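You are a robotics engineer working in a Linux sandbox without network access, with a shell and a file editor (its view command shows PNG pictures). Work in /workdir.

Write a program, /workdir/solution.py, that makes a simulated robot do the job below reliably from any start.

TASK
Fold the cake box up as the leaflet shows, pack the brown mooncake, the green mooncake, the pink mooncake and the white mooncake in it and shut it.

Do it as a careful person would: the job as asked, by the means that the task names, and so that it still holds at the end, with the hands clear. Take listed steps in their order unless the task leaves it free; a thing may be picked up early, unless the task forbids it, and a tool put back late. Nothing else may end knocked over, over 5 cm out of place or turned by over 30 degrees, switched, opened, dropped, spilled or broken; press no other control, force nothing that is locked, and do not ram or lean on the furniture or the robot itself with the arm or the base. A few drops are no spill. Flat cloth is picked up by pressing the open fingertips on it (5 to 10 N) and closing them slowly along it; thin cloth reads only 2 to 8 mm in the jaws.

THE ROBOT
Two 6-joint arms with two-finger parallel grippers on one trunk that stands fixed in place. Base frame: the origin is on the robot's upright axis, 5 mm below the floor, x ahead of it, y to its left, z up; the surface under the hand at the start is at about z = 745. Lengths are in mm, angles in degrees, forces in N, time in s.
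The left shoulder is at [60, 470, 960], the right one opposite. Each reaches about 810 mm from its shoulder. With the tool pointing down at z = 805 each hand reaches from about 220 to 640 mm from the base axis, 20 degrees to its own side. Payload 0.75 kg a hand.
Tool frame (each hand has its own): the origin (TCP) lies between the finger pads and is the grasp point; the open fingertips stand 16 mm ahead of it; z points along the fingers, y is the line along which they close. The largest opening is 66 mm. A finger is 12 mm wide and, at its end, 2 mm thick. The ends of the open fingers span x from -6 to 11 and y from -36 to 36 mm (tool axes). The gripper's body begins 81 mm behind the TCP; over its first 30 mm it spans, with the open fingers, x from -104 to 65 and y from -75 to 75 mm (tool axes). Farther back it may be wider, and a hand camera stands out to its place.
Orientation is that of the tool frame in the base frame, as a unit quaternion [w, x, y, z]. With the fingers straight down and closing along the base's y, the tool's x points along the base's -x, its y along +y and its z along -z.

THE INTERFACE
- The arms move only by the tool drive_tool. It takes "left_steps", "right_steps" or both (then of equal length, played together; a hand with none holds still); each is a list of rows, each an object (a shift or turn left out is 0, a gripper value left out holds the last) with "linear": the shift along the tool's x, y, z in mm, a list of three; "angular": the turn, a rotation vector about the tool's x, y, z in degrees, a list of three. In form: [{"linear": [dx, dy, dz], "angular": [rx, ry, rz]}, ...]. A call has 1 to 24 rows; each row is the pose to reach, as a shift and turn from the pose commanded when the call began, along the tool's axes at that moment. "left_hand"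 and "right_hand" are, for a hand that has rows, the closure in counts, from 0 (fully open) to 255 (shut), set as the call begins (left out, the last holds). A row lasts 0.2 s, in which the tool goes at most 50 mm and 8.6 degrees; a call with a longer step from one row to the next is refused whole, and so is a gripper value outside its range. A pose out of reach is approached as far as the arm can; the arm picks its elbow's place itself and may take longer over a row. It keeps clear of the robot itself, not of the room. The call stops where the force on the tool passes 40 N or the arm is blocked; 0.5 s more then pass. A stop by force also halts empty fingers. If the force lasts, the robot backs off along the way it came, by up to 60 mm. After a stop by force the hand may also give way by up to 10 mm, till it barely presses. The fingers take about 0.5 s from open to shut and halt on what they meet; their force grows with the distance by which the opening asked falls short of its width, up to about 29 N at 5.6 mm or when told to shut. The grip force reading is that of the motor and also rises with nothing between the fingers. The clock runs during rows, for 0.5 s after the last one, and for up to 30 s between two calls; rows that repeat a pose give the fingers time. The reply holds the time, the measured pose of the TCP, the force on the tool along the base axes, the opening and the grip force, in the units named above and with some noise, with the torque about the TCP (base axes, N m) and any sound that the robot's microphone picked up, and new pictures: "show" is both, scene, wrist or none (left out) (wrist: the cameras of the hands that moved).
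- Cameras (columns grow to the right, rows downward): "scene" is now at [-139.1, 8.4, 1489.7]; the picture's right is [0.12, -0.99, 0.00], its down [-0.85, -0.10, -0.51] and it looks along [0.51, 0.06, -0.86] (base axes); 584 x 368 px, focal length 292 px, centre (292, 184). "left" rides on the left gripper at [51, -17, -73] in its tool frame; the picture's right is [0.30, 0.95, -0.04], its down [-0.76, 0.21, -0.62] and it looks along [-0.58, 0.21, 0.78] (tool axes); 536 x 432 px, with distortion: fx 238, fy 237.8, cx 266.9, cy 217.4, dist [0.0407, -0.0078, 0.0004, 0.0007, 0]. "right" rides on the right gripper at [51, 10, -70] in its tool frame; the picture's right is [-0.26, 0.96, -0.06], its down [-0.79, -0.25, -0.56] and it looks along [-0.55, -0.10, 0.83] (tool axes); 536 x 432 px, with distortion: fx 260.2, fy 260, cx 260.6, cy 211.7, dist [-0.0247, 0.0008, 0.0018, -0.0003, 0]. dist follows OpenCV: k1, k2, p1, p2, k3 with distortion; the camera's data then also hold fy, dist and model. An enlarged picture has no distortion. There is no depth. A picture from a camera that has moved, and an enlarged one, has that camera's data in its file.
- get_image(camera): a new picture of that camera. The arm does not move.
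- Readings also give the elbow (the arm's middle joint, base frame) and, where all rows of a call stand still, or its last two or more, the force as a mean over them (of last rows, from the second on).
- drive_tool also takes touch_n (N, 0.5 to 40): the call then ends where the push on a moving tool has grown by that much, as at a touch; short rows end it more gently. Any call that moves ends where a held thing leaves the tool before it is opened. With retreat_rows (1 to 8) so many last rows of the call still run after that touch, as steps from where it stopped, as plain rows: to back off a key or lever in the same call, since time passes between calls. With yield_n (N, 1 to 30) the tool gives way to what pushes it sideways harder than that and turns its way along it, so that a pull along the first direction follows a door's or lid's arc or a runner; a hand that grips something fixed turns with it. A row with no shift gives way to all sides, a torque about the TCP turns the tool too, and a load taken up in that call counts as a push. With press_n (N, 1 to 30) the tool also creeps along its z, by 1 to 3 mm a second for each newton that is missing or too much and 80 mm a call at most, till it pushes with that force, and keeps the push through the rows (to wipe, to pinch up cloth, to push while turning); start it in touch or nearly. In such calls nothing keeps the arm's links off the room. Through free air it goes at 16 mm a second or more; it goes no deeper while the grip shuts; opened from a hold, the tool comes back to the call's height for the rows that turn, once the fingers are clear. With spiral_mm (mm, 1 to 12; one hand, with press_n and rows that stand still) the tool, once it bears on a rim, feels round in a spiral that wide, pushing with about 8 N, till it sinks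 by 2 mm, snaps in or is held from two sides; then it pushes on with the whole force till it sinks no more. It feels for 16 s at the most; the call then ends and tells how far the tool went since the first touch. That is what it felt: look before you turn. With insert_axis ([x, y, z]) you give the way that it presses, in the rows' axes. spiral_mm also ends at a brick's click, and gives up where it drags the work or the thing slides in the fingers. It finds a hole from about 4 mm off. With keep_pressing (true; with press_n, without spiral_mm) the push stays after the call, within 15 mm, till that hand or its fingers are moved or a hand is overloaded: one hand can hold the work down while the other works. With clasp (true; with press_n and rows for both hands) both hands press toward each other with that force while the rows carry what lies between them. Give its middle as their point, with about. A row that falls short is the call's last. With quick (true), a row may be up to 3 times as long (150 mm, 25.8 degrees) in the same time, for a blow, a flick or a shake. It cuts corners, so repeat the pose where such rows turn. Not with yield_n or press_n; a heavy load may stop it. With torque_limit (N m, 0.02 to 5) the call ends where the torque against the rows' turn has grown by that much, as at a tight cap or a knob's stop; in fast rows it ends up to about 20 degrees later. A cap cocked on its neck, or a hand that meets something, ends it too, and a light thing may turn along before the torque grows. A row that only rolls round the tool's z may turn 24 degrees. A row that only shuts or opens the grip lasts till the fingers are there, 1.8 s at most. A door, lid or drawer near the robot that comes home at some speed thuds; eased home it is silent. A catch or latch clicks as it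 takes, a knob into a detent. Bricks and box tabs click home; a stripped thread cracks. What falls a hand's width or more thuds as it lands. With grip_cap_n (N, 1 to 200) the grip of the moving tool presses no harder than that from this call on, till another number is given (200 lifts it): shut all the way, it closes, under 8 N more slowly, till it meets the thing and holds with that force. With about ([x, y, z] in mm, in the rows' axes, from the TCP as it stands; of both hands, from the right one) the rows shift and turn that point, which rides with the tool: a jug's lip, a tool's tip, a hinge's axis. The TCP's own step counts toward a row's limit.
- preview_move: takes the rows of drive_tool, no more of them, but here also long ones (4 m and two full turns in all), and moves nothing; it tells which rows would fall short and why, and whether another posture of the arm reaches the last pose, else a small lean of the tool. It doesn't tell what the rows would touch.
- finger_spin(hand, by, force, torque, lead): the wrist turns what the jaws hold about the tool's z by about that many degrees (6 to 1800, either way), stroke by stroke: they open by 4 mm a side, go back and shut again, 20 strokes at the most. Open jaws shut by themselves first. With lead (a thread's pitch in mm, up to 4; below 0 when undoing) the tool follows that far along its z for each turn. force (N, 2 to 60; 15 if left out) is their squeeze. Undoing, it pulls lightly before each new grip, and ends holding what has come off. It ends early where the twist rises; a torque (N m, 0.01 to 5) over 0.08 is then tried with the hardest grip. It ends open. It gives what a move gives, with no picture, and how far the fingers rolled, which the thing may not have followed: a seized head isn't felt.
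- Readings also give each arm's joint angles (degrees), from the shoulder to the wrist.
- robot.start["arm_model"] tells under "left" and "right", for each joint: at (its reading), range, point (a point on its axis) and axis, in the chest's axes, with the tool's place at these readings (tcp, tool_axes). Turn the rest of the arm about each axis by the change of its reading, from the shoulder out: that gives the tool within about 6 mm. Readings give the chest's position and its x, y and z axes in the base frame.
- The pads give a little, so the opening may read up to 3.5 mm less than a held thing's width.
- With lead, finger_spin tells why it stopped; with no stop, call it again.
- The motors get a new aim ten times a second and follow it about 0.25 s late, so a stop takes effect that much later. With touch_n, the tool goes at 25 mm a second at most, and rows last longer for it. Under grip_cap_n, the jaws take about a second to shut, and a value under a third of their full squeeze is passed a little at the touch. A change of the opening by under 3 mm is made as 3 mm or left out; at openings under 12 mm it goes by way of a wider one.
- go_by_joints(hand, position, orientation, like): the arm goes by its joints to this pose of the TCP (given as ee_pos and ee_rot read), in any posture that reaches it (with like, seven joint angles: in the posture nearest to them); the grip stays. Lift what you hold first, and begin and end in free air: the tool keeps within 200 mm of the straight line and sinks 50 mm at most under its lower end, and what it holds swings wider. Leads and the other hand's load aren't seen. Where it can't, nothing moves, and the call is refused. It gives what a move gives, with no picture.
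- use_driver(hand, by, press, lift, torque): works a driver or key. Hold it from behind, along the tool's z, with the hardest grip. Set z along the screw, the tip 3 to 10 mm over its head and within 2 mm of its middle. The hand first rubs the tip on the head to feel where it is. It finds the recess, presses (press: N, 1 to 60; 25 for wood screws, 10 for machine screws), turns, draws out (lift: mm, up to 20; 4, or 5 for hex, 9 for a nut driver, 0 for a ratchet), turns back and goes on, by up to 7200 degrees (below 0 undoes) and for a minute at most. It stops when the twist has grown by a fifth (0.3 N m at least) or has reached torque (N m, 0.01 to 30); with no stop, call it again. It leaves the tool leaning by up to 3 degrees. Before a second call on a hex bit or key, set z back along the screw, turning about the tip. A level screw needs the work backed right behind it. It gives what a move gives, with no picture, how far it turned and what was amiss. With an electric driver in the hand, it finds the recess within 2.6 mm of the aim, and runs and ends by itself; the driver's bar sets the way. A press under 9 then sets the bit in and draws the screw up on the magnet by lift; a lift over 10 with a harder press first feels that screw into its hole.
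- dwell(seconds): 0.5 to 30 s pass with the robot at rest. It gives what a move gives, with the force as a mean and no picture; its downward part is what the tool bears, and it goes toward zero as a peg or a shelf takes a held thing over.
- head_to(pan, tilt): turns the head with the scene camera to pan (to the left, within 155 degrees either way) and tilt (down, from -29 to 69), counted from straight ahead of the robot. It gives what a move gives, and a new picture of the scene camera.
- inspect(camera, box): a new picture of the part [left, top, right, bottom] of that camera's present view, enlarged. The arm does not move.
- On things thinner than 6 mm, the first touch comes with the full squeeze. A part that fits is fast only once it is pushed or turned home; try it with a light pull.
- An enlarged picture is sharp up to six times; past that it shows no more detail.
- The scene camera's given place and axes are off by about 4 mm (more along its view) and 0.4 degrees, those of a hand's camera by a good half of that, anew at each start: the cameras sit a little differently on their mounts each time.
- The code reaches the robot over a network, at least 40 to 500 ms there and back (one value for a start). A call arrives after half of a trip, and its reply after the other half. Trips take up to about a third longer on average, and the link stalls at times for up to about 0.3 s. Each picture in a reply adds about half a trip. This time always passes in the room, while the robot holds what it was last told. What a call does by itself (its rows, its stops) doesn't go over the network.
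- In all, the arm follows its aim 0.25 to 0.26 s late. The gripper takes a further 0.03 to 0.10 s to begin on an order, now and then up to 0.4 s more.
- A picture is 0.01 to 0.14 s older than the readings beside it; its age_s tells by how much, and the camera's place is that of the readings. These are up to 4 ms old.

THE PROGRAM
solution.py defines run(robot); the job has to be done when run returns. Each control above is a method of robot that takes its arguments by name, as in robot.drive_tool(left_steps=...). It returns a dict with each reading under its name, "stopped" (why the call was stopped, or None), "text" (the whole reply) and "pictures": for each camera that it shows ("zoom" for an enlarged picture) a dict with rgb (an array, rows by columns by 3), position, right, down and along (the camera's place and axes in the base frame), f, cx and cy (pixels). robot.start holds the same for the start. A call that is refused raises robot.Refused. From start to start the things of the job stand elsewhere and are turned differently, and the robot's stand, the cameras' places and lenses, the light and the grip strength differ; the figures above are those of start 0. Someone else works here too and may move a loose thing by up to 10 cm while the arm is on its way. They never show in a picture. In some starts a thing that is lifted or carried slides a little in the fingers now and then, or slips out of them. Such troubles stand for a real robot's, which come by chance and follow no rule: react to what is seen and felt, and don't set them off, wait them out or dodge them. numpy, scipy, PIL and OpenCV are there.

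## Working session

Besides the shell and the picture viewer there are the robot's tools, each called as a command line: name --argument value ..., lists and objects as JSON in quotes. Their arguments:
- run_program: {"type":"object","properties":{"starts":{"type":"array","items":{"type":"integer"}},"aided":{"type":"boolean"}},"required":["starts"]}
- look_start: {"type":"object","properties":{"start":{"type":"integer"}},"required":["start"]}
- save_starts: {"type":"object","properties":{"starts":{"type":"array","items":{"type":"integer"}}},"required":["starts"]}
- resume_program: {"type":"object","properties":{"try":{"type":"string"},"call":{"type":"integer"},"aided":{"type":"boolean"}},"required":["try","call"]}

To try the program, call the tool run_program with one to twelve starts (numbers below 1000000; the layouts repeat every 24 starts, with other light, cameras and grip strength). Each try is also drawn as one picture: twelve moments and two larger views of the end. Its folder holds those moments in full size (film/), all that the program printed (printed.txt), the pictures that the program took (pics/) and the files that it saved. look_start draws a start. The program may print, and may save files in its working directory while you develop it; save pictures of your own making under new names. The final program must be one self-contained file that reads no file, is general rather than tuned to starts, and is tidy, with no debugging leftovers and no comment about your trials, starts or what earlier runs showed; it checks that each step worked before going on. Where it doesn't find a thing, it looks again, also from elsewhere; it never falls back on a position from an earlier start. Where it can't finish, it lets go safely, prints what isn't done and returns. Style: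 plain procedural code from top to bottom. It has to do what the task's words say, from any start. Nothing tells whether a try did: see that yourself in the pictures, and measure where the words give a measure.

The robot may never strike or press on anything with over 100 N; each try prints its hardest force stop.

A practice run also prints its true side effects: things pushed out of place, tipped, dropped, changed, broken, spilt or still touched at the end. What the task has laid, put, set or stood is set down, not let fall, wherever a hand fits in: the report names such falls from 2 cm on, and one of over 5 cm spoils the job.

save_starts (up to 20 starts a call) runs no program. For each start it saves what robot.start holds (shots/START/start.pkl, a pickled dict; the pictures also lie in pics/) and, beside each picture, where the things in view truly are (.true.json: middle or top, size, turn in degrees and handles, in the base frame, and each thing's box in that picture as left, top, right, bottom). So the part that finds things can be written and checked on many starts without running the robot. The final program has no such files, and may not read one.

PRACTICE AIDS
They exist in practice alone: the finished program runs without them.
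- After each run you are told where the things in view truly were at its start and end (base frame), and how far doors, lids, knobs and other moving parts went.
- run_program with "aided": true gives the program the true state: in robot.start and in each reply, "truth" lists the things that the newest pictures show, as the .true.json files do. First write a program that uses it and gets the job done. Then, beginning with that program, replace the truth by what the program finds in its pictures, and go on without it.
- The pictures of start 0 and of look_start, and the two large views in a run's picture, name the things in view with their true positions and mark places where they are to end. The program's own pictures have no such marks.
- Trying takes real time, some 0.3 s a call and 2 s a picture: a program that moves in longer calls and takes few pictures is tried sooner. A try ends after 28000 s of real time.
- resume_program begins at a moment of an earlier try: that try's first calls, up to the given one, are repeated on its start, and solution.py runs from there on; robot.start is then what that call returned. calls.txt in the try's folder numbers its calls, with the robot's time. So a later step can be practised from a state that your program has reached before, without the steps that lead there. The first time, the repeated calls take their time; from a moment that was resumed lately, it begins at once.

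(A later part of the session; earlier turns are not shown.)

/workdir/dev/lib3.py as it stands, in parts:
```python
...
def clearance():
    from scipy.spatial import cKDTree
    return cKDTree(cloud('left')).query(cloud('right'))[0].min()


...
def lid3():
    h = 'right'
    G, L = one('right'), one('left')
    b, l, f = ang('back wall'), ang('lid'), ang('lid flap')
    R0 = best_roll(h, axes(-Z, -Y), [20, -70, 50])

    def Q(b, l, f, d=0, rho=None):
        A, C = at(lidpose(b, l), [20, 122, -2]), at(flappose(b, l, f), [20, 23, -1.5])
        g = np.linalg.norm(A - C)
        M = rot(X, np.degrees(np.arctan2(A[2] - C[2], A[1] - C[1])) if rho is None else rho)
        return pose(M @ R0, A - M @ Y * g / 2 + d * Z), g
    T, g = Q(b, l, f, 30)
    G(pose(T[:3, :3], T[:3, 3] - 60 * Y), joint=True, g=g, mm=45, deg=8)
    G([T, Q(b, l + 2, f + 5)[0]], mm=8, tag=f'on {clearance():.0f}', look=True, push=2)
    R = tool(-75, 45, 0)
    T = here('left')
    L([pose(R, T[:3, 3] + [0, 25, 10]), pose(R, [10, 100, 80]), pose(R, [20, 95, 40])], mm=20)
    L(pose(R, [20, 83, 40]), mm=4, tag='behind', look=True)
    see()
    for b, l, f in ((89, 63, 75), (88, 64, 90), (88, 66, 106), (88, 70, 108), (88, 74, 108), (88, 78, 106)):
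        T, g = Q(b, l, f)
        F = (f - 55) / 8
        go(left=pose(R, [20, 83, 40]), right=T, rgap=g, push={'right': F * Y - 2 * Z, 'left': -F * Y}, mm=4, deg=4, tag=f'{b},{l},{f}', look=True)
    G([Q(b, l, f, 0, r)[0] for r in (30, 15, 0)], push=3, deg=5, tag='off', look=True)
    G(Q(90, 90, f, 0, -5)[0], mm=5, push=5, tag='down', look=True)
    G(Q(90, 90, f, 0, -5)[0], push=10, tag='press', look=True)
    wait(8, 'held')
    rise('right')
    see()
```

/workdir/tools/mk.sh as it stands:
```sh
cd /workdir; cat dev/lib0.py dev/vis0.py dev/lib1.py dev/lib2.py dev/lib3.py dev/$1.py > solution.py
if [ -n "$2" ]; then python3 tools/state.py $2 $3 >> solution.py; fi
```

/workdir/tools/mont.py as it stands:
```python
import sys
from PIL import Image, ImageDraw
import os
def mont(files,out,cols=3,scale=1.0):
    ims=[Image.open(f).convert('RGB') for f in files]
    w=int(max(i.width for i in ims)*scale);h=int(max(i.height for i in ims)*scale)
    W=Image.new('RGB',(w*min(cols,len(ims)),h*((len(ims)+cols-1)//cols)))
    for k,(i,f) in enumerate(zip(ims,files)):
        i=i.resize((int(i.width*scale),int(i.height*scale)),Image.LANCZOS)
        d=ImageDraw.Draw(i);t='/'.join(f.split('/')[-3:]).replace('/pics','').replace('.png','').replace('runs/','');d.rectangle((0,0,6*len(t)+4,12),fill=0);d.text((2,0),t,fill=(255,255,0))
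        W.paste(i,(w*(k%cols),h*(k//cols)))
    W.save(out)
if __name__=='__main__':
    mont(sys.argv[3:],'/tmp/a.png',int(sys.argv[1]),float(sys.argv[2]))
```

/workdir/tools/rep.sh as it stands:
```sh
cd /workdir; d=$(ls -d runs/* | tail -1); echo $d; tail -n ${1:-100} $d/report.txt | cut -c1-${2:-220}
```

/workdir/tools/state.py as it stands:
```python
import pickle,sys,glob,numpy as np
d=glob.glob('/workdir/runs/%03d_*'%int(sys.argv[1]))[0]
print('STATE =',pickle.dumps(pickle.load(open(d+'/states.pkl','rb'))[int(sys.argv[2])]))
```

```bash
cd /workdir && sh tools/rep.sh 38 300 | sed -E 's/(LF|RF|FW|IW|LS|RS|LB|RB|LW|RW)[0-9]+\?? //g'
```

```text
runs/049_start13
569 on 59    WT82 BW90 LID66 FL55 | box -2,0,-2 y-2 t0 | r 19.7,-51.1,98.6 e -0.3,-3.5,-15.2 g41/0 F -0.4,-0.5,2.9
572 behind   WT82 BW90 LID66 FL55 | box -2,0,-2 y-2 t0 | l 20.4,84.0,38.1 e 0.4,1.0,-1.9 g0/18 F 0.7,-0.7,-3.0
573 see      WT82 BW90 LID66 FL55 | box -2,0,-2 y-2 t0 | l 20.4,84.0,38.1 e 0.4,1.0,-1.9 g0/18 F 0.7,-0.7,-3.0
575 89,63,75 WT82 BW90 LID68 FL78 | box -3,-1,-2 y-3 t0 | l 17.1,80.3,39.7 e -2.9,-2.7,-0.3 g0/17 F 1.1,-0.0,-2.0 | r 16.7,-48.2,93.4 e -3.3,-0.5,-11.3 g39/2 F 0.4,-0.5,-4.0
577 88,64,90 WT82 BW89 LID68 FL110 | box -3,-2,-2 y-2 t0 | l 17.1,80.7,39.7 e -2.9,-2.3,-0.3 g0/17 F 0.1,3.1,-1.0 | r 17.2,-41.4,95.5 e -2.8,3.0,-7.3 g35/3 F 0.4,-1.8,-4.3
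579 88,66,106 WT82 BW89 LID58 FL146 | box -8,-13,-2 y-3 t0 | l 8.5,69.7,43.5 e -11.5,-13.3,3.5 g0/17 F -0.6,1.6,-3.7 | r 10.3,-28.3,97.3 e -9.7,14.9,0.0 g28/2 F 0.3,0.3,-1.9
581 88,70,108 WT82 BW89 LID57 FL151 | box -12,-22,-2 y-2 t0 | l 1.5,61.2,48.0 e -18.5,-21.8,8.0 g0/17 F -1.8,2.0,-1.3 | r 3.8,-26.5,89.7 e -16.2,19.4,1.1 g28/3 F 0.4,1.1,-0.9
583 88,74,108 WT82 BW88 LID57 FL151 | box -13,-34,-2 y0 t0 | l 3.0,59.8,49.5 e -17.0,-23.2,9.5 g0/17 F 0.2,-0.3,-1.5 | r 1.7,-28.5,85.0 e -18.3,19.8,5.2 g28/3 F -0.3,0.5,-0.4
585 88,78,106 WT82 BW88 LID62 FL152 | box -12,-35,-2 y2 t0 | l 4.7,59.7,50.6 e -15.3,-23.3,10.6 g0/17 F -0.4,0.5,-0.1 | r 1.9,-29.8,79.1 e -18.1,20.7,8.2 g28/3 F -0.6,0.4,-3.5
587 off      WT82 BW90 LID39 FL151 | box -3,-42,-2 y1 t0 | r 12.7,-30.7,106.9 e -7.3,23.6,26.1 g35/17 F 0.6,4.2,16.7
589 down     WT82 BW77 LID56 FL147 | box -3,-42,-2 y1 t0 | r 13.5,-22.7,102.1 e -6.5,37.5,49.4 g41/23 F -1.7,4.8,34.4
591 press    WT82 BW76 LID57 FL146 | box -3,-42,-2 y1 t0 | r 13.4,-22.2,101.5 e -6.6,38.0,48.8 g41/24 F -1.9,4.6,38.4
592 held     WT82 BW76 LID57 FL146 | box -2,-43,-2 y1 t0 | r 14.1,-22.8,101.2 e -5.9,37.4,48.5 g42/24 F -2.1,4.3,38.5
593 see      WT82 BW76 LID57 FL146 | box -2,-43,-2 y1 t0 | r 14.1,-22.8,101.2 e -5.9,37.4,48.5 g42/24 F -2.1,4.3,38.5
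```

```bash
cd /workdir && python3 - <<'E'
s=open('dev/lib3.py').read()
s=s.replace("tag=f'on {clearance():.0f}', look=True, push=2)","tag=f'on {clearance():.0f}', look=True)")
s=s.replace("F = (f - 55) / 8","F = (f - 55) / 40").replace("F * Y - 2 * Z","F * Y - .5 * Z").replace("for r in (30, 15, 0)], push=3","for r in (30, 15, 0)], push=.5")
s=s.replace("mm=5, push=5, tag='down'","mm=5, push=1, tag='down'")
open('dev/lib3.py','w').write(s)
E
sh tools/mk.sh e20 048 565
```

```text
(no output)
```

resume_program --try "048_start13" --call 565 --aided true

```text
start 13: the program ran to its end; ended at 996 s after 37 calls; force stops 0; side effects: none; picture: runs/050_start13/film.png
truly, at the start (base frame, mm): cake box middle [433.0, 76.0, 742.0], turned 20.0 degrees; brown mooncake middle [263.0, -230.0, 755.0], turned 6.0 degrees; cake box inside top [433.0, 77.0, 744.0], turned 20.0 degrees; green mooncake middle [437.0, -328.0, 755.0], turned -60.0 degrees; pink mooncake middle [557.0, -183.0, 755.0], turned 54.0 degrees; white mooncake middle [360.0, -149.0, 755.0], turned 117.0 degrees; cake box left side middle [328.0, 37.0, 742.0], turned to -0.0 degrees (shut 90.0, open 0.0); cake box left back ear middle [293.0, 133.0, 742.0], turned to 0.0 degrees (shut 90.0, open 0.0); cake box left front ear middle [363.0, -59.0, 742.0], turned to -0.0 degrees (shut 90.0, open 0.0); cake box back wall middle [398.0, 172.0, 742.0], turned to -0.0 degrees (shut 90.0, open 0.0); cake box left lid wing middle [269.0, 231.0, 742.0], turned to 0.0 degrees (shut 90.0, open 0.0); cake box front wall middle [468.0, -21.0, 742.0], turned to -0.0 degrees (shut 90.0, open 0.0); cake box wall top middle [478.0, -48.0, 742.0], turned to -0.0 degrees (shut 90.0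, open 0.0); cake box lid middle [365.0, 263.0, 742.0], turned to 0.0 degrees (shut 90.0, open 0.0); cake box inner wall middle [488.0, -74.0, 742.0], turned to -0.0 degrees (shut 90.0, open 0.0); cake box right side middle [539.0, 114.0, 742.0], turned to -0.0 degrees (shut 90.0, open 0.0)
truly, at the end (base frame, mm): cake box middle [378.0, -3.0, 742.0], turned -3.0 degrees; brown mooncake middle [263.0, -230.0, 755.0], turned 6.0 degrees; green mooncake middle [437.0, -328.0, 755.0], turned -60.0 degrees; pink mooncake middle [557.0, -183.0, 755.0], turned 54.0 degrees; white mooncake middle [350.0, -209.0, 755.0], turned 126.0 degrees
truly, parts that move: cake box left side turns from 90 (shut) to 0 (open) degrees: -0 at the start, -0 to 89.4 on the way, 89.4 at the end; cake box left back ear turns from 90 (shut) to 0 (open) degrees: 0 at the start, 0 to 90 on the way, 89.3 at the end; cake box left front ear turns from 90 (shut) to 0 (open) degrees: -0 at the start, -0 to -0 on the way, -0 at the end; cake box back wall turns from 90 (shut) to 0 (open) degrees: -0 at the start, -0 to 90.5 on the way, 87.6 at the end; cake box left lid wing turns from 90 (shut) to 0 (open) degrees: 0 at the start, 0 to 92.3 on the way, 91.7 at the end; cake box front wall turns from 90 (shut) to 0 (open) degrees: -0 at the start, -0 to 89.5 on the way, 89.5 at the end; cake box wall top turns from 90 (shut) to 0 (open) degrees: -0 at the start, -0 to 81.5 on the way, 81.5 at the end; cake box lid turns from 90 (shut) to 0 (open) degrees: 0 at the start, 0 to 93.6 on the way, 93.6 at the end
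```

```bash
cd /workdir && sh tools/rep.sh 38 300 | sed -E 's/(LF|RF|FW|IW|LS|RS|LB|RB|LW|RW)[0-9]+\?? //g'
```

```text
runs/050_start13
569 on 59    WT82 BW90 LID58 FL59 | box -2,0,-2 y-2 t0 | r 21.4,-48.0,114.6 e 1.4,-0.5,0.8 g41/0 F -0.3,-0.4,1.5
572 behind   WT82 BW90 LID58 FL59 | box -2,0,-2 y-2 t0 | l 20.2,84.1,37.7 e 0.2,1.1,-2.3 g0/17 F 3.3,-3.5,-2.5
573 see      WT82 BW90 LID58 FL59 | box -2,0,-2 y-2 t0 | l 20.2,84.1,37.7 e 0.2,1.1,-2.3 g0/17 F 3.3,-3.5,-2.5
575 89,63,75 WT82 BW90 LID63 FL66 | box -2,2,-2 y-2 t0 | l 20.1,83.8,38.3 e 0.1,0.8,-1.7 g0/17 F 0.2,-0.2,-4.5 | r 21.0,-49.1,103.7 e 1.0,-1.4,-1.0 g38/0 F -0.7,-1.1,0.4
577 88,64,90 WT82 BW90 LID63 FL86 | box -2,2,-2 y-2 t0 | l 20.3,83.9,38.6 e 0.3,0.9,-1.4 g0/17 F 1.1,-0.6,-3.8 | r 20.3,-44.6,102.2 e 0.3,-0.2,-0.6 g35/1 F -1.2,-2.1,0.7
579 88,66,106 WT82 BW90 LID66 FL102 | box -2,2,-2 y-2 t0 | l 20.4,84.0,38.7 e 0.4,1.0,-1.3 g0/17 F -1.2,2.5,-2.6 | r 20.2,-43.6,96.2 e 0.2,-0.3,-1.1 g30/2 F 0.6,-0.1,-5.8
581 88,70,108 WT82 BW90 LID70 FL105 | box -2,2,-2 y-2 t0 | l 20.4,84.0,38.8 e 0.4,1.0,-1.2 g0/17 F -1.7,3.1,-2.7 | r 20.2,-45.4,87.8 e 0.2,0.5,-0.8 g30/2 F 0.5,-0.2,-4.6
583 88,74,108 WT82 BW90 LID73 FL106 | box -2,2,-2 y-2 t0 | l 20.6,83.5,39.2 e 0.6,0.5,-0.8 g0/17 F 0.1,1.2,-1.4 | r 19.7,-47.7,78.8 e -0.3,0.6,-1.1 g30/1 F -0.1,-0.8,-7.9
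585 88,78,106 WT82 BW90 LID78 FL104 | box -3,2,-2 y-2 t0 | l 20.3,84.0,38.7 e 0.3,1.0,-1.3 g0/17 F -1.2,2.4,-2.7 | r 19.5,-49.6,70.0 e -0.5,0.9,-1.0 g30/1 F -0.8,-1.5,-4.2
587 off      WT82 BW86 LID80 FL93 | box -4,-4,-2 y-3 t0 | r 19.0,-55.1,78.9 e -1.0,-0.8,-1.9 g30/0 F 0.7,0.9,-2.6
589 down     WT82 BW88 LID93 FL87 | box -4,-4,-2 y-3 t0 | r 18.7,-60.3,51.6 e -1.3,-0.1,-1.1 g29/0 F 0.0,0.0,0.4
591 press    WT82 BW88 LID93 FL86 | box -4,-4,-2 y-3 t0 | r 18.9,-60.0,50.8 e -1.1,0.1,-1.9 g30/0 F 0.3,0.4,7.4
592 held     WT82 BW88 LID93 FL86 | box -4,-4,-2 y-3 t0 | r 19.0,-60.0,50.8 e -1.0,0.1,-1.9 g30/0 F 0.3,0.4,7.3
594 see      WT82 BW88 LID94 FL86 | box -5,-7,-2 y-3 t0 | r 19.2,-60.7,89.0 e 0.2,-0.7,-1.0 g30/0 F -0.0,-0.0,-0.7
600 see      WT82? BW88? LID94? FL86? | box -0,-0,-2 y-3 t0
602 see      WT82? BW88? LID94? FL86? | box 0,0,-2 y-3 t0
```

View /workdir/runs/050_start13/film.png

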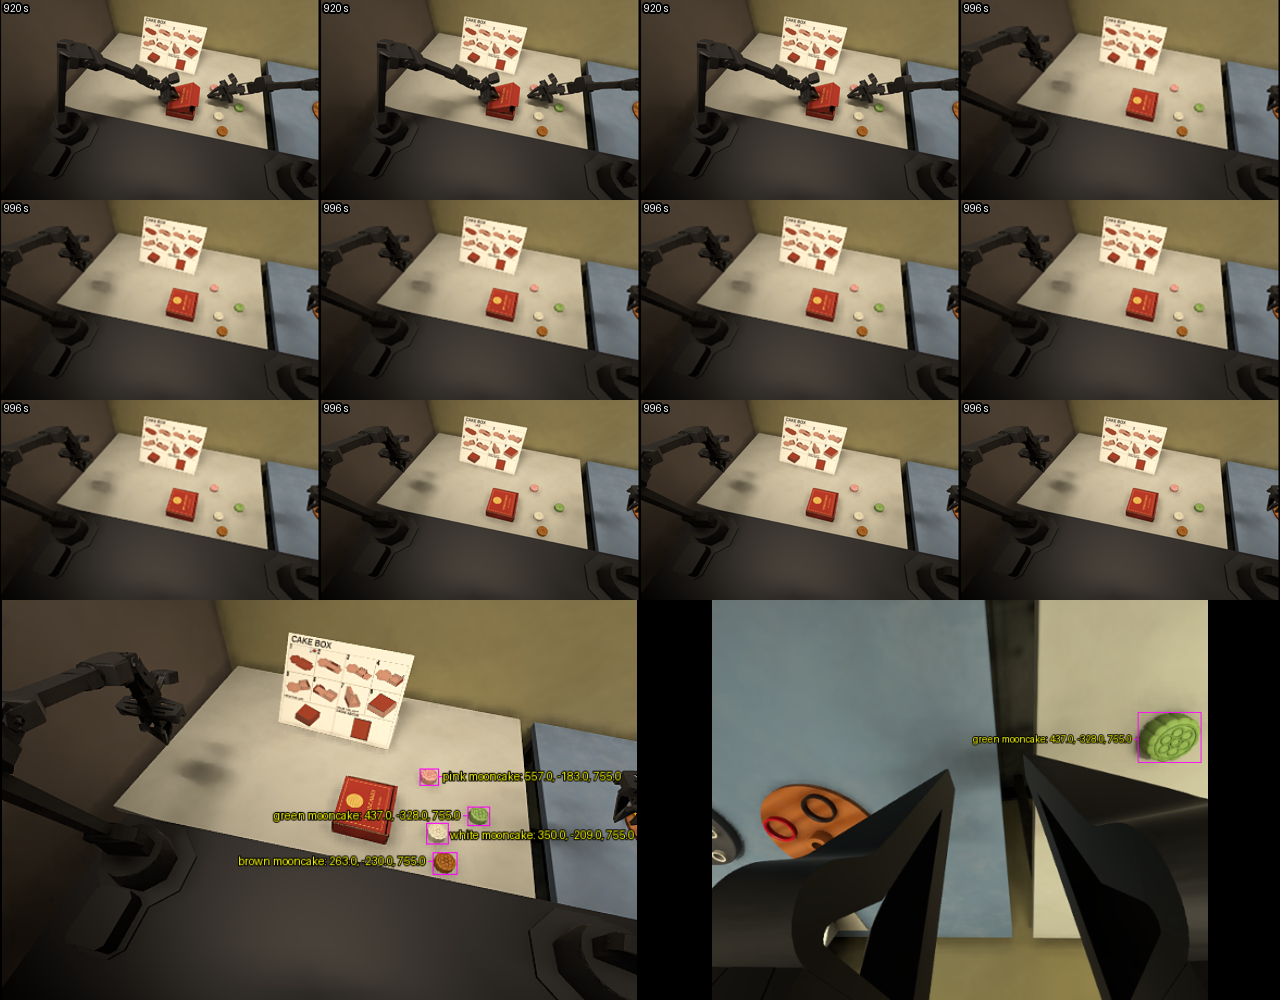

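```bash
cd /workdir && python3 tools/mont.py 2 1 $(ls runs/050_start13/pics/*zoom.png | sed -n '3p;7p;9p;$p'); grep -l leaflet -r runs/00*/printed.txt | head; ls runs/001*/pics runs/002*/pics | head -30
```

```text
ls: cannot access 'runs/001*/pics': No such file or directory
ls: cannot access 'runs/002*/pics': No such file or directory
```

View /tmp/a.png

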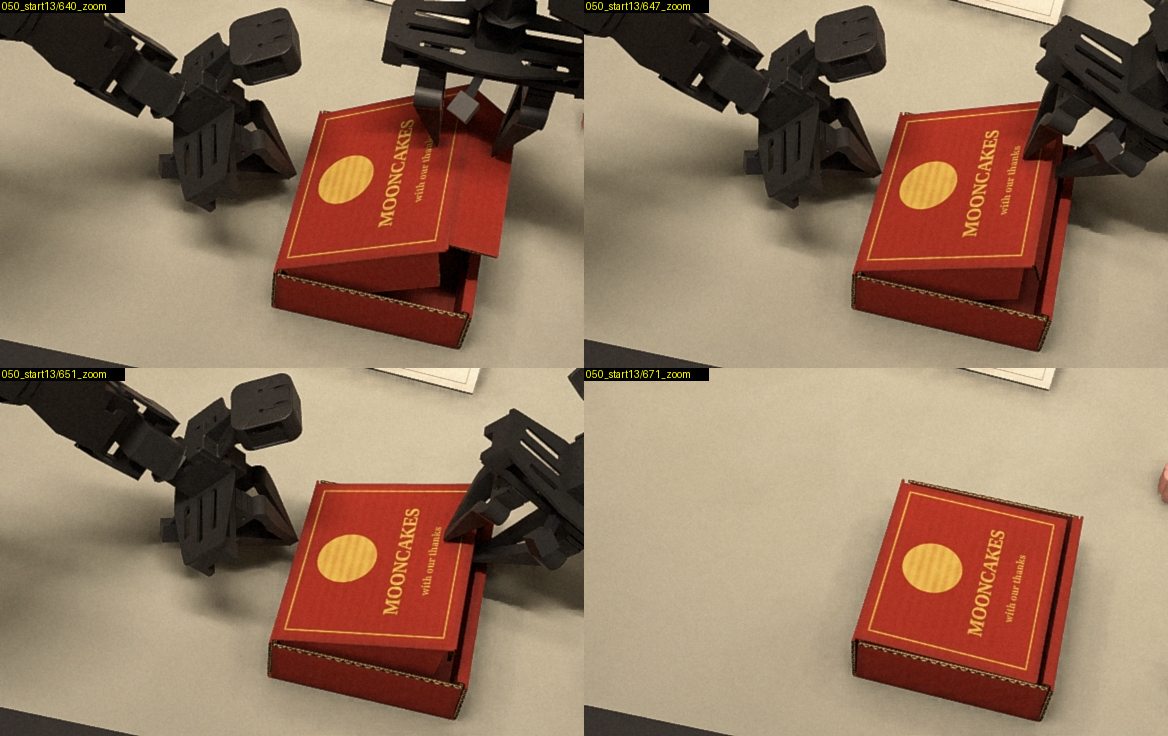

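```bash
cd /workdir && cat dev/e2.py; cat /tmp/c2.py; ls shots/0 shots/0/pics; du -sh runs; df -h . | tail -1
```

```text
def tool(az, tilt, roll):
    return rot(Z, az) @ rot(Y, -tilt) @ DOWN @ rot(Z, roll)

def run(robot):
    begin(robot)
    head_at([400,0,800])
    move(left=pose(DOWN,[300,450,1000]),right=pose(DOWN,[300,-450,1000]),hold=1,show='scene')
    b=S['truth']['cake box'];B=pose(rot(Z,b['yaw']),b['centre'])
    zoom((B@[0,60,0,1])[:3],290)
    rng=np.random.default_rng(1)
    for h in HANDS:
        s=SIDE[h];n=0
        while n<26:
            p=B[:3,3]+[rng.uniform(-130,100),rng.uniform(-130,130)+s*60,rng.uniform(70,180)]
            R=rot(np.r_[rng.normal(size=2),0],rng.uniform(0,35))@tool(-s*50,10,rng.uniform(-160,160))
            T=pose(R,p);q,d=ik(h,T)
            c=(T@[50,0,-72,1])[:3];a=R@[-.57,.15*s,.8]
            hit=c+a*(B[2,3]-c[2])/a[2]
            if d>595 or abs(q[5])>165 or abs(q[3])>80 or q[4]>120 or a[2]>-.55 or np.linalg.norm(hit-B[:3,3])>130: continue
            n+=1
            q0=ik(h,S['cmd'][h])[0]
            way=[fk(h,q0+(q-q0)*u)[0] for u in np.linspace(0,1,6)[1:]]
            move(**{h:way},hold=1,show='wrist',tag='cal')
        for g in (40,20,0,66):
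            move(**{h[0]+'gap':g},hold=3,show='wrist',tag='fing')
        q0=ik(h,S['cmd'][h])[0];q=ik(h,pose(DOWN,[300,450*s,1000]))[0]
        move(**{h:[fk(h,q0+(q-q0)*u)[0] for u in np.linspace(0,1,6)[1:]]})
    dump()
exec(open('/workdir/dev/lib0.py').read());exec(open('/workdir/dev/vis0.py').read())
from scipy.optimize import least_squares
np.set_printoptions(precision=2)
D=pickle.load(open('/tmp/D.pkl','rb'))
def untw(T): return np.r_[T[:3,3],np.degrees(Rot.from_matrix(T[:3,:3]).as_rotvec())]
def grav(h,q):
    def U(q):
        T,el,wr=fk(h,q)
        return (0.8*(el[2]*.7)+0.75*(el[2]+wr[2])/2+.7*at(T,[-12,0,-120])[2])*9.81e-3
    return np.array([-(U(q+e*.1)-U(q))/np.radians(.1) for e in np.eye(6)])
for (st,h),V in D.items():
    M0=V[0]['M']@twist(np.mean([untw(np.linalg.inv(V[0]['M'])@v['M']) for v in V],0))
    for v in V:
        v['qm']=ik(h,v['Cm']@np.linalg.inv(M0))[0]*.5+.5*ik(h,v['T'])[0]
        v['W']=np.linalg.cholesky(np.linalg.inv(v['cov']+np.diag([.3]*3+[.1]*3)**2)).T
        v['g']=grav(h,v['qm']);v['e']=ik(h,v['cmd'])[0]-v['qm']
    for mode in (0,1,2):
        def pred(x,v):
            dq=x[:6]
            if mode>=1: dq=dq+x[12:18]*v['g']
            if mode>=2: dq=dq+x[18:24]*np.tanh(v['e']/.15)
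            return fk(h,v['qm']+dq)[0]@M0@twist(x[6:12])
        def f(x):
            return np.concatenate([v['W']@untw(np.linalg.inv(v['C'])@pred(x,v)) for v in V]+[x/np.r_[[2]*6,[2]*3,[.25]*3,[.5]*6,[.3]*6]])
        s=least_squares(f,np.zeros(24),loss='soft_l1')
        tip=at(np.linalg.inv(M0),[2.5,0,16])
        E=np.array([at(pred(s.x,v),tip)-at(v['C'],tip) for v in V])
        print(st,h,mode,round(s.cost),'tip rms',E.std(0),'max',np.abs(E).max(0),'\n    ',s.x[:6],s.x[6:12],s.x[12:18],s.x[18:])
    G=np.array([v['g'] for v in V]);Ee=np.array([v['e'] for v in V])
    print('   sag',[np.polyfit(G[:,j],Ee[:,j],1).round(2).tolist() for j in range(1,6)],Ee.std(0))
shots/0:
pics
start.pkl

shots/0/pics:
000_left.json
000_left.png
000_left.true.json
000_right.json
000_right.png
000_right.true.json
000_scene.json
000_scene.png
000_scene.true.json
997M	runs
/dev/vda        252G  2.5G   79G   3% /
```

```bash
cd /workdir && ls && ls dev tools && wc -l dev/*.py && cat dev/lib0.py dev/vis0.py
```

```text
dev
pics
runs
shots
solution.py
start0
tools
dev:
e1.py
e10.py
e11.py
e12.py
e13.py
e14.py
e15.py
e16.py
e17.py
e18.py
e19.py
e2.py
e20.py
e3.py
e4.py
e5.py
e6.py
e7.py
e8.py
e9.py
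lib0.py
lib1.py
lib2.py
lib3.py
vis0.py

tools:
lg.py
mk.sh
mont.py
plot.py
rep.sh
state.py
   28 dev/e1.py
   18 dev/e10.py
   12 dev/e11.py
   23 dev/e12.py
    9 dev/e13.py
   11 dev/e14.py
   10 dev/e15.py
    8 dev/e16.py
    6 dev/e17.py
   14 dev/e18.py
   11 dev/e19.py
   29 dev/e2.py
    8 dev/e20.py
   26 dev/e3.py
   25 dev/e4.py
   24 dev/e5.py
   22 dev/e6.py
   48 dev/e7.py
   58 dev/e8.py
   62 dev/e9.py
  175 dev/lib0.py
  169 dev/lib1.py
  211 dev/lib2.py
  263 dev/lib3.py
  103 dev/vis0.py
 1373 total
import pickle
import numpy as np
import cv2
from scipy.spatial.transform import Rotation as Rot
np.set_printoptions(suppress=True, precision=1, linewidth=200)

HANDS = ("left", "right")
SIDE = {"left": 1.0, "right": -1.0}
S = {"cmd": {}, "last": None, "log": [], "truth": {}, "n": 0}


def unit(v):
    v = np.asarray(v, float)
    return v / np.linalg.norm(v)


def rot(axis, deg):
    return Rot.from_rotvec(unit(axis) * np.radians(deg)).as_matrix()


def pose(R, p):
    T = np.eye(4)
    T[:3, :3] = R
    T[:3, 3] = p
    return T


def read_pose(r, h):
    w, x, y, z = r[h + "_ee_rot"]
    return pose(Rot.from_quat([x, y, z, w]).as_matrix(), r[h + "_ee_pos"])


X, Y, Z = np.eye(3)
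TOOL0 = np.array([[0, 0, 1.], [0, 1, 0], [-1, 0, 0]])


def fk(h, q):
    s = SIDE[h]
    R1 = rot(Z, -s * q[0])
    R2 = R1 @ rot(Y, q[1])
    R3 = R2 @ rot(Y, q[2] - 90)
    R6 = R3 @ rot(X, -s * q[3]) @ rot(Y, q[4]) @ rot(X, -s * q[5])
    sh = np.array([60, 470 * s, 960.])
    el = sh + R2 @ [59.55, 0, 300]
    wr = el + R3 @ [300, 0, 0]
    return pose(R6 @ TOOL0, wr + R6 @ [199.7, 0, 0]), el, wr


def ik(h, T):
    s = SIDE[h]
    w = T[:3, 3] - 199.7 * T[:3, 2] - [60, 470 * s, 960.]
    az = np.degrees(np.arctan2(w[1], w[0]))
    d = np.linalg.norm(w)
    a, b = 305.85, 300.0
    dd = min(d, a + b - 1e-3)
    elev = np.degrees(np.arcsin(w[2] / d))
    al = np.degrees(np.arccos((a * a + dd * dd - b * b) / (2 * a * dd)))
    be = np.degrees(np.arccos((b * b + dd * dd - a * a) / (2 * b * dd)))
    q1 = 90 - (elev + al) - 11.227
    q2 = 90 - (elev - be) - q1
    M = (rot(Z, az) @ rot(Y, q1 + q2 - 90)).T @ T[:3, :3] @ TOOL0.T
    q4 = np.degrees(np.arccos(np.clip(M[0, 0], -1, 1)))
    q3 = np.degrees(np.arctan2(M[1, 0], -M[2, 0]))
    q5 = np.degrees(np.arctan2(M[0, 1], M[0, 2]))
    return np.array([-s * az, q1, q2, -s * q3, q4, -s * q5]), d


def joints(r, h):
    q = r[h + "_joint angles"]
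    return np.array([q[0], q[1], q[3], q[4], q[5], q[6]])


def note(r, tag=""):
    S["n"] += 1
    if "left_ee_pos" in r:
        S["last"] = r
    for t in r.get("truth") or []:
        S["truth"][t["name"].replace("cake box ", "")] = dict(t, n=S["n"])
    T = S["truth"]
    if "lid" in T and T["lid"]["n"] == S["n"] and T["back wall"]["n"] != S["n"]:
        T["back wall"]["now"] = np.degrees(np.arctan2(T["lid"]["pivot"][2] - T["cake box"]["centre"][2], np.linalg.norm(np.subtract(T["lid"]["pivot"], T["cake box"]["centre"])[:2]) - 76.6))
    S["log"].append(dict(n=S["n"], tag=tag, cmd={h: S["cmd"][h].copy() for h in S["cmd"]}, r={k: v for k, v in r.items() if k != "pictures"},
                         pics={k: {a: b for a, b in v.items()} for k, v in (r.get("pictures") or {}).items()}))
    return r


def dump():
    pickle.dump(S["log"], open("log.pkl", "wb"))


def begin(robot):
    S["robot"] = robot
    for h in HANDS:
        S["cmd"][h] = read_pose(robot.start, h)
    S["n"] = -1
    note(robot.start)


def between(A, B, u):
    rv = Rot.from_matrix(A[:3, :3].T @ B[:3, :3]).as_rotvec()
    return pose(A[:3, :3] @ Rot.from_rotvec(rv * u).as_matrix(), A[:3, 3] + u * (B[:3, 3] - A[:3, 3]))


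def apart(A, B):
    return np.linalg.norm(A[:3, 3] - B[:3, 3]), np.degrees(Rot.from_matrix(A[:3, :3].T @ B[:3, :3]).magnitude())


def move(left=None, right=None, lgap=None, rgap=None, mm=40, deg=8, hold=0, show=None, tag="", **kw):
    ways = {h: (w if isinstance(w, list) else [w]) for h, w in (("left", left), ("right", right)) if w is not None}
    gaps = {h: g for h, g in (("left", lgap), ("right", rgap)) if g is not None}
    for h in gaps:
        ways.setdefault(h, [S["cmd"][h]])
    n = max(len(w) for w in ways.values())
    ways = {h: [S["cmd"][h]] + w + [w[-1]] * (n - len(w)) for h, w in ways.items()}
    rows = {h: [] for h in ways}
    for i in range(n):
        k = 1
        for w in ways.values():
            d, a = apart(w[i], w[i + 1])
            k = max(k, int(np.ceil(d / mm)), int(np.ceil(a / deg)))
        for h, w in ways.items():
            rows[h] += [between(w[i], w[i + 1], (j + 1) / k) for j in range(k)]
    for h in rows:
        rows[h] += [rows[h][-1]] * hold
    total = len(next(iter(rows.values())))
    for i in range(0, total, 24):
        args = dict(kw)
        for h in rows:
            inv = np.linalg.inv(S["cmd"][h])
            ds = [inv @ T for T in rows[h][i:i + 24]]
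            args[h + "_steps"] = [{"linear": D[:3, 3].tolist(), "angular": np.degrees(Rot.from_matrix(D[:3, :3]).as_rotvec()).tolist()} for D in ds]
            if h in gaps:
                args[h + "_hand"] = int(round(255 * (1 - np.clip(gaps[h] / 66, 0, 1))))
        if show and i + 24 >= total:
            args["show"] = show
        r = S["robot"].drive_tool(**args)
        for h in rows:
            S["cmd"][h] = rows[h][i:i + 24][-1]
        note(r, tag)
        if "out of reach" in r["text"]:
            r["stopped"] = [l for l in r["text"].split("\n") if "out of reach" in l][0]
        if r["stopped"]:
            print("STOPPED", S["n"], tag, r["stopped"].replace("; the commanded pose is now the measured one", ""))
            break
    return r


def project(cam, P):
    d = np.asarray(P, float) - cam["position"]
    z = d @ cam["along"]
    return np.stack([cam["cx"] + cam["f"] * (d @ cam["right"]) / z, cam["cy"] + cam["f"] * (d @ cam["down"]) / z], -1)


def zoom(P, half, tag=""):
    cam = S["scene"]
    c = project(cam, P)
    w = half * cam["f"] / ((np.asarray(P) - cam["position"]) @ cam["along"])
    b = [int(max(0, c[0] - w)), int(max(0, c[1] - w * .63)), int(min(584, c[0] + w)), int(min(368, c[1] + w * .63))]
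    return note(S["robot"].inspect(camera="scene", box=b), tag)


def head_at(P):
    d = np.asarray(P) - [-135, 0, 1495]
    r = note(S["robot"].head_to(pan=float(np.degrees(np.arctan2(d[1], d[0]))), tilt=float(np.degrees(np.arctan2(-d[2], np.hypot(d[0], d[1]))))), "head")
    S["scene"] = r["pictures"]["scene"]
    return r


def axes(z, y):
    z = unit(z)
    x = unit(np.cross(y, z))
    return np.stack([x, np.cross(z, x), z], 1)


DOWN = axes(-Z, Y)

HALF = [(0, -183.5), (29.7, -183.5), (32.7, -186.5), (63, -186.5), (66, -183.5), (81, -183.5), (84.3, -129), (88.5, -128.5), (88.5, -80), (90, -74), (90.3, -133), (126, -133),
        (136, -113), (136, -73.5), (138, -73.5), (138, 73.5), (136, 73.5), (136, 112), (126, 132), (90.3, 132), (90.3, 74), (86.7, 74), (86.7, 128), (83, 128), (83, 135),
        (91, 136.5), (99, 141.5), (108, 151), (117, 164.5), (125.3, 181), (125.3, 247), (83.3, 264.5), (83, 271), (77, 271.5), (65.3, 313), (0, 313)]
OUTLINE = np.array(HALF + [(-x, y) for x, y in HALF[-2:0:-1]], float)
SLOTS = [np.array([(29.3, -72.5), (29.3, -67.7), (66.5, -67.7), (66.5, -72.5)]), np.array([(-66.5, -72.5), (-66.5, -67.7), (-29.3, -67.7), (-29.3, -72.5)])]


def along_edges(poly, step):
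    pts, nrm, idx = [], [], []
    for i, (a, b) in enumerate(zip(poly, np.roll(poly, -1, 0))):
        n = int(np.linalg.norm(b - a) / step)
        for u in (np.arange(n) + .5) / max(n, 1):
            pts.append(a + u * (b - a))
            nrm.append(unit([b[1] - a[1], a[0] - b[0]]))
            idx.append(i)
    return np.array(pts), np.array(nrm), np.array(idx)


def cam_pose(cam):
    u, _, vt = np.linalg.svd(np.stack([cam["right"], cam["down"], cam["along"]], 1))
    return pose(u @ vt, cam["position"])


def pixels(cam, C, P):
    d = (np.asarray(P, float) - C[:3, 3]) @ C[:3, :3]
    z = np.maximum(d[..., 2], 1.0)
    x, y = d[..., 0] / z, d[..., 1] / z
    if cam.get("dist") is not None:
        k1, k2, p1, p2, k3 = cam["dist"]
        r2 = np.minimum(x * x + y * y, 3.5)
        g = 1 + r2 * (k1 + r2 * (k2 + r2 * k3))
        x, y = x * g + 2 * p1 * x * y + p2 * (r2 + 2 * x * x), y * g + p1 * (r2 + 2 * y * y) + 2 * p2 * x * y
    return np.stack([cam["cx"] - .5 + cam["f"] * x, cam["cy"] - .5 + cam.get("fy", cam["f"]) * y], -1)


def at(T, P):
    return np.asarray(P, float) @ T[:3, :3].T + T[:3, 3]


FINGER = np.array([(x, y, z) for z, xs, ys in ((16, (-3.5, 8.5), (0, 2)), (-34, (-22, 20), (3, 24)), (-48, (-28, 28), (4, 27)), (-60, (-29, 28), (5, 28))) for x in xs for y in ys], float)


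def finger_mask(cam, M, gap, grow=8):
    m = np.zeros(cam["rgb"].shape[:2], np.uint8)
    for s in (-1, 1):
        P = (FINGER + [0, gap / 2, 0]) * [1, s, 1]
        cv2.fillConvexPoly(m, cv2.convexHull(np.clip(pixels(cam, M, P), -3000, 3000).astype(np.int32)), 1)
    return cv2.dilate(m, np.ones((2 * grow + 1, 2 * grow + 1), np.uint8))


def sample(img, uv):
    uv = uv.astype(np.float32)
    return cv2.remap(img, uv[..., 0], uv[..., 1], cv2.INTER_LINEAR, borderMode=cv2.BORDER_REPLICATE)


def find_edges(cam, mask, uv, n, reach):
    rgb = cam["rgb"].astype(np.float32)
    t = np.arange(-reach - 3, reach + 3.01, .5)
    line = uv[:, None] + t[None, :, None] * n[:, None]
    tang = np.stack([-n[:, 1], n[:, 0]], 1)[:, None]
    c = sum(sample(rgb, line + k * tang) for k in (-1, 0, 1)) / 3
    H, W = mask.shape
    bad = (sample(mask.astype(np.float32), line) > 0) | (line[..., 0] < 1) | (line[..., 0] > W - 2) | (line[..., 1] < 1) | (line[..., 1] > H - 2)
    red = c[..., 0] - c[..., 1]
    rel = red / (c[..., 0] + c[..., 1] + 12)
    g = (red[:, 4:-8] - red[:, 8:-4])
    ok = (rel[:, :-12] > .24) & (rel[:, 12:] < .14) & ~bad[:, :-12] & ~bad[:, 12:]
    tt = t[6:-6]
    sc = g * ok * (1 - .5 * np.abs(tt) / reach)
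    i = np.clip(sc.argmax(1), 1, len(tt) - 2)
    k = np.arange(len(uv))
    a, b, d = g[k, i - 1], g[k, i], g[k, i + 1]
    off = tt[i] + .5 * np.clip(.5 * (a - d) / np.minimum(a - 2 * b + d, -1e-3), -1, 1)
    return uv + off[:, None] * n, sc[k, i] > 8


def twist(v):
    return pose(Rot.from_rotvec(np.radians(v[3:])).as_matrix(), v[:3])


def fit_cam(cam, mask, C, B, reaches=(30, 20, 12, 6, 3, 3)):
    p, n, _ = along_edges(OUTLINE, 4)
    P = at(B, np.c_[p, np.zeros(len(p))])
    Tn = np.c_[-n[:, 1], n[:, 0], np.zeros(len(p))] @ B[:3, :3].T
    v = np.zeros(6)
    for reach in reaches:
        uv = pixels(cam, C @ twist(v), P)
        tg = pixels(cam, C @ twist(v), P + Tn) - uv
        nn = np.stack([-tg[:, 1], tg[:, 0]], 1)
        nn /= np.linalg.norm(nn, axis=1)[:, None] + 1e-9
        hit, ok = find_edges(cam, mask, np.clip(uv, -999, 1999), nn, reach)
        if ok.sum() < 20:
            return None
        for it in range(5):
            f = lambda v: ((pixels(cam, C @ twist(v), P[ok]) - hit[ok]) * nn[ok]).sum(1)
            r = f(v)
            J = np.stack([(f(v + e * .01) - r) / .01 for e in np.eye(6)], 1)
            w = 1 / (1 + (r / (reach / 5)) ** 2)
            prior = np.diag([1 / 15 ** 2] * 3 + [1 / 4 ** 2] * 3) * (reach / 3) ** 2
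            H = J.T @ (J * w[:, None]) + prior
            v = v - np.linalg.solve(H, J.T @ (w * r) + prior @ v)
    return dict(C=C @ twist(v), n=ok.sum(), rms=np.median(np.abs(r)), cov=np.linalg.inv(H), hit=hit, ok=ok, nn=nn, uv=pixels(cam, C @ twist(v), P), r=r)
```

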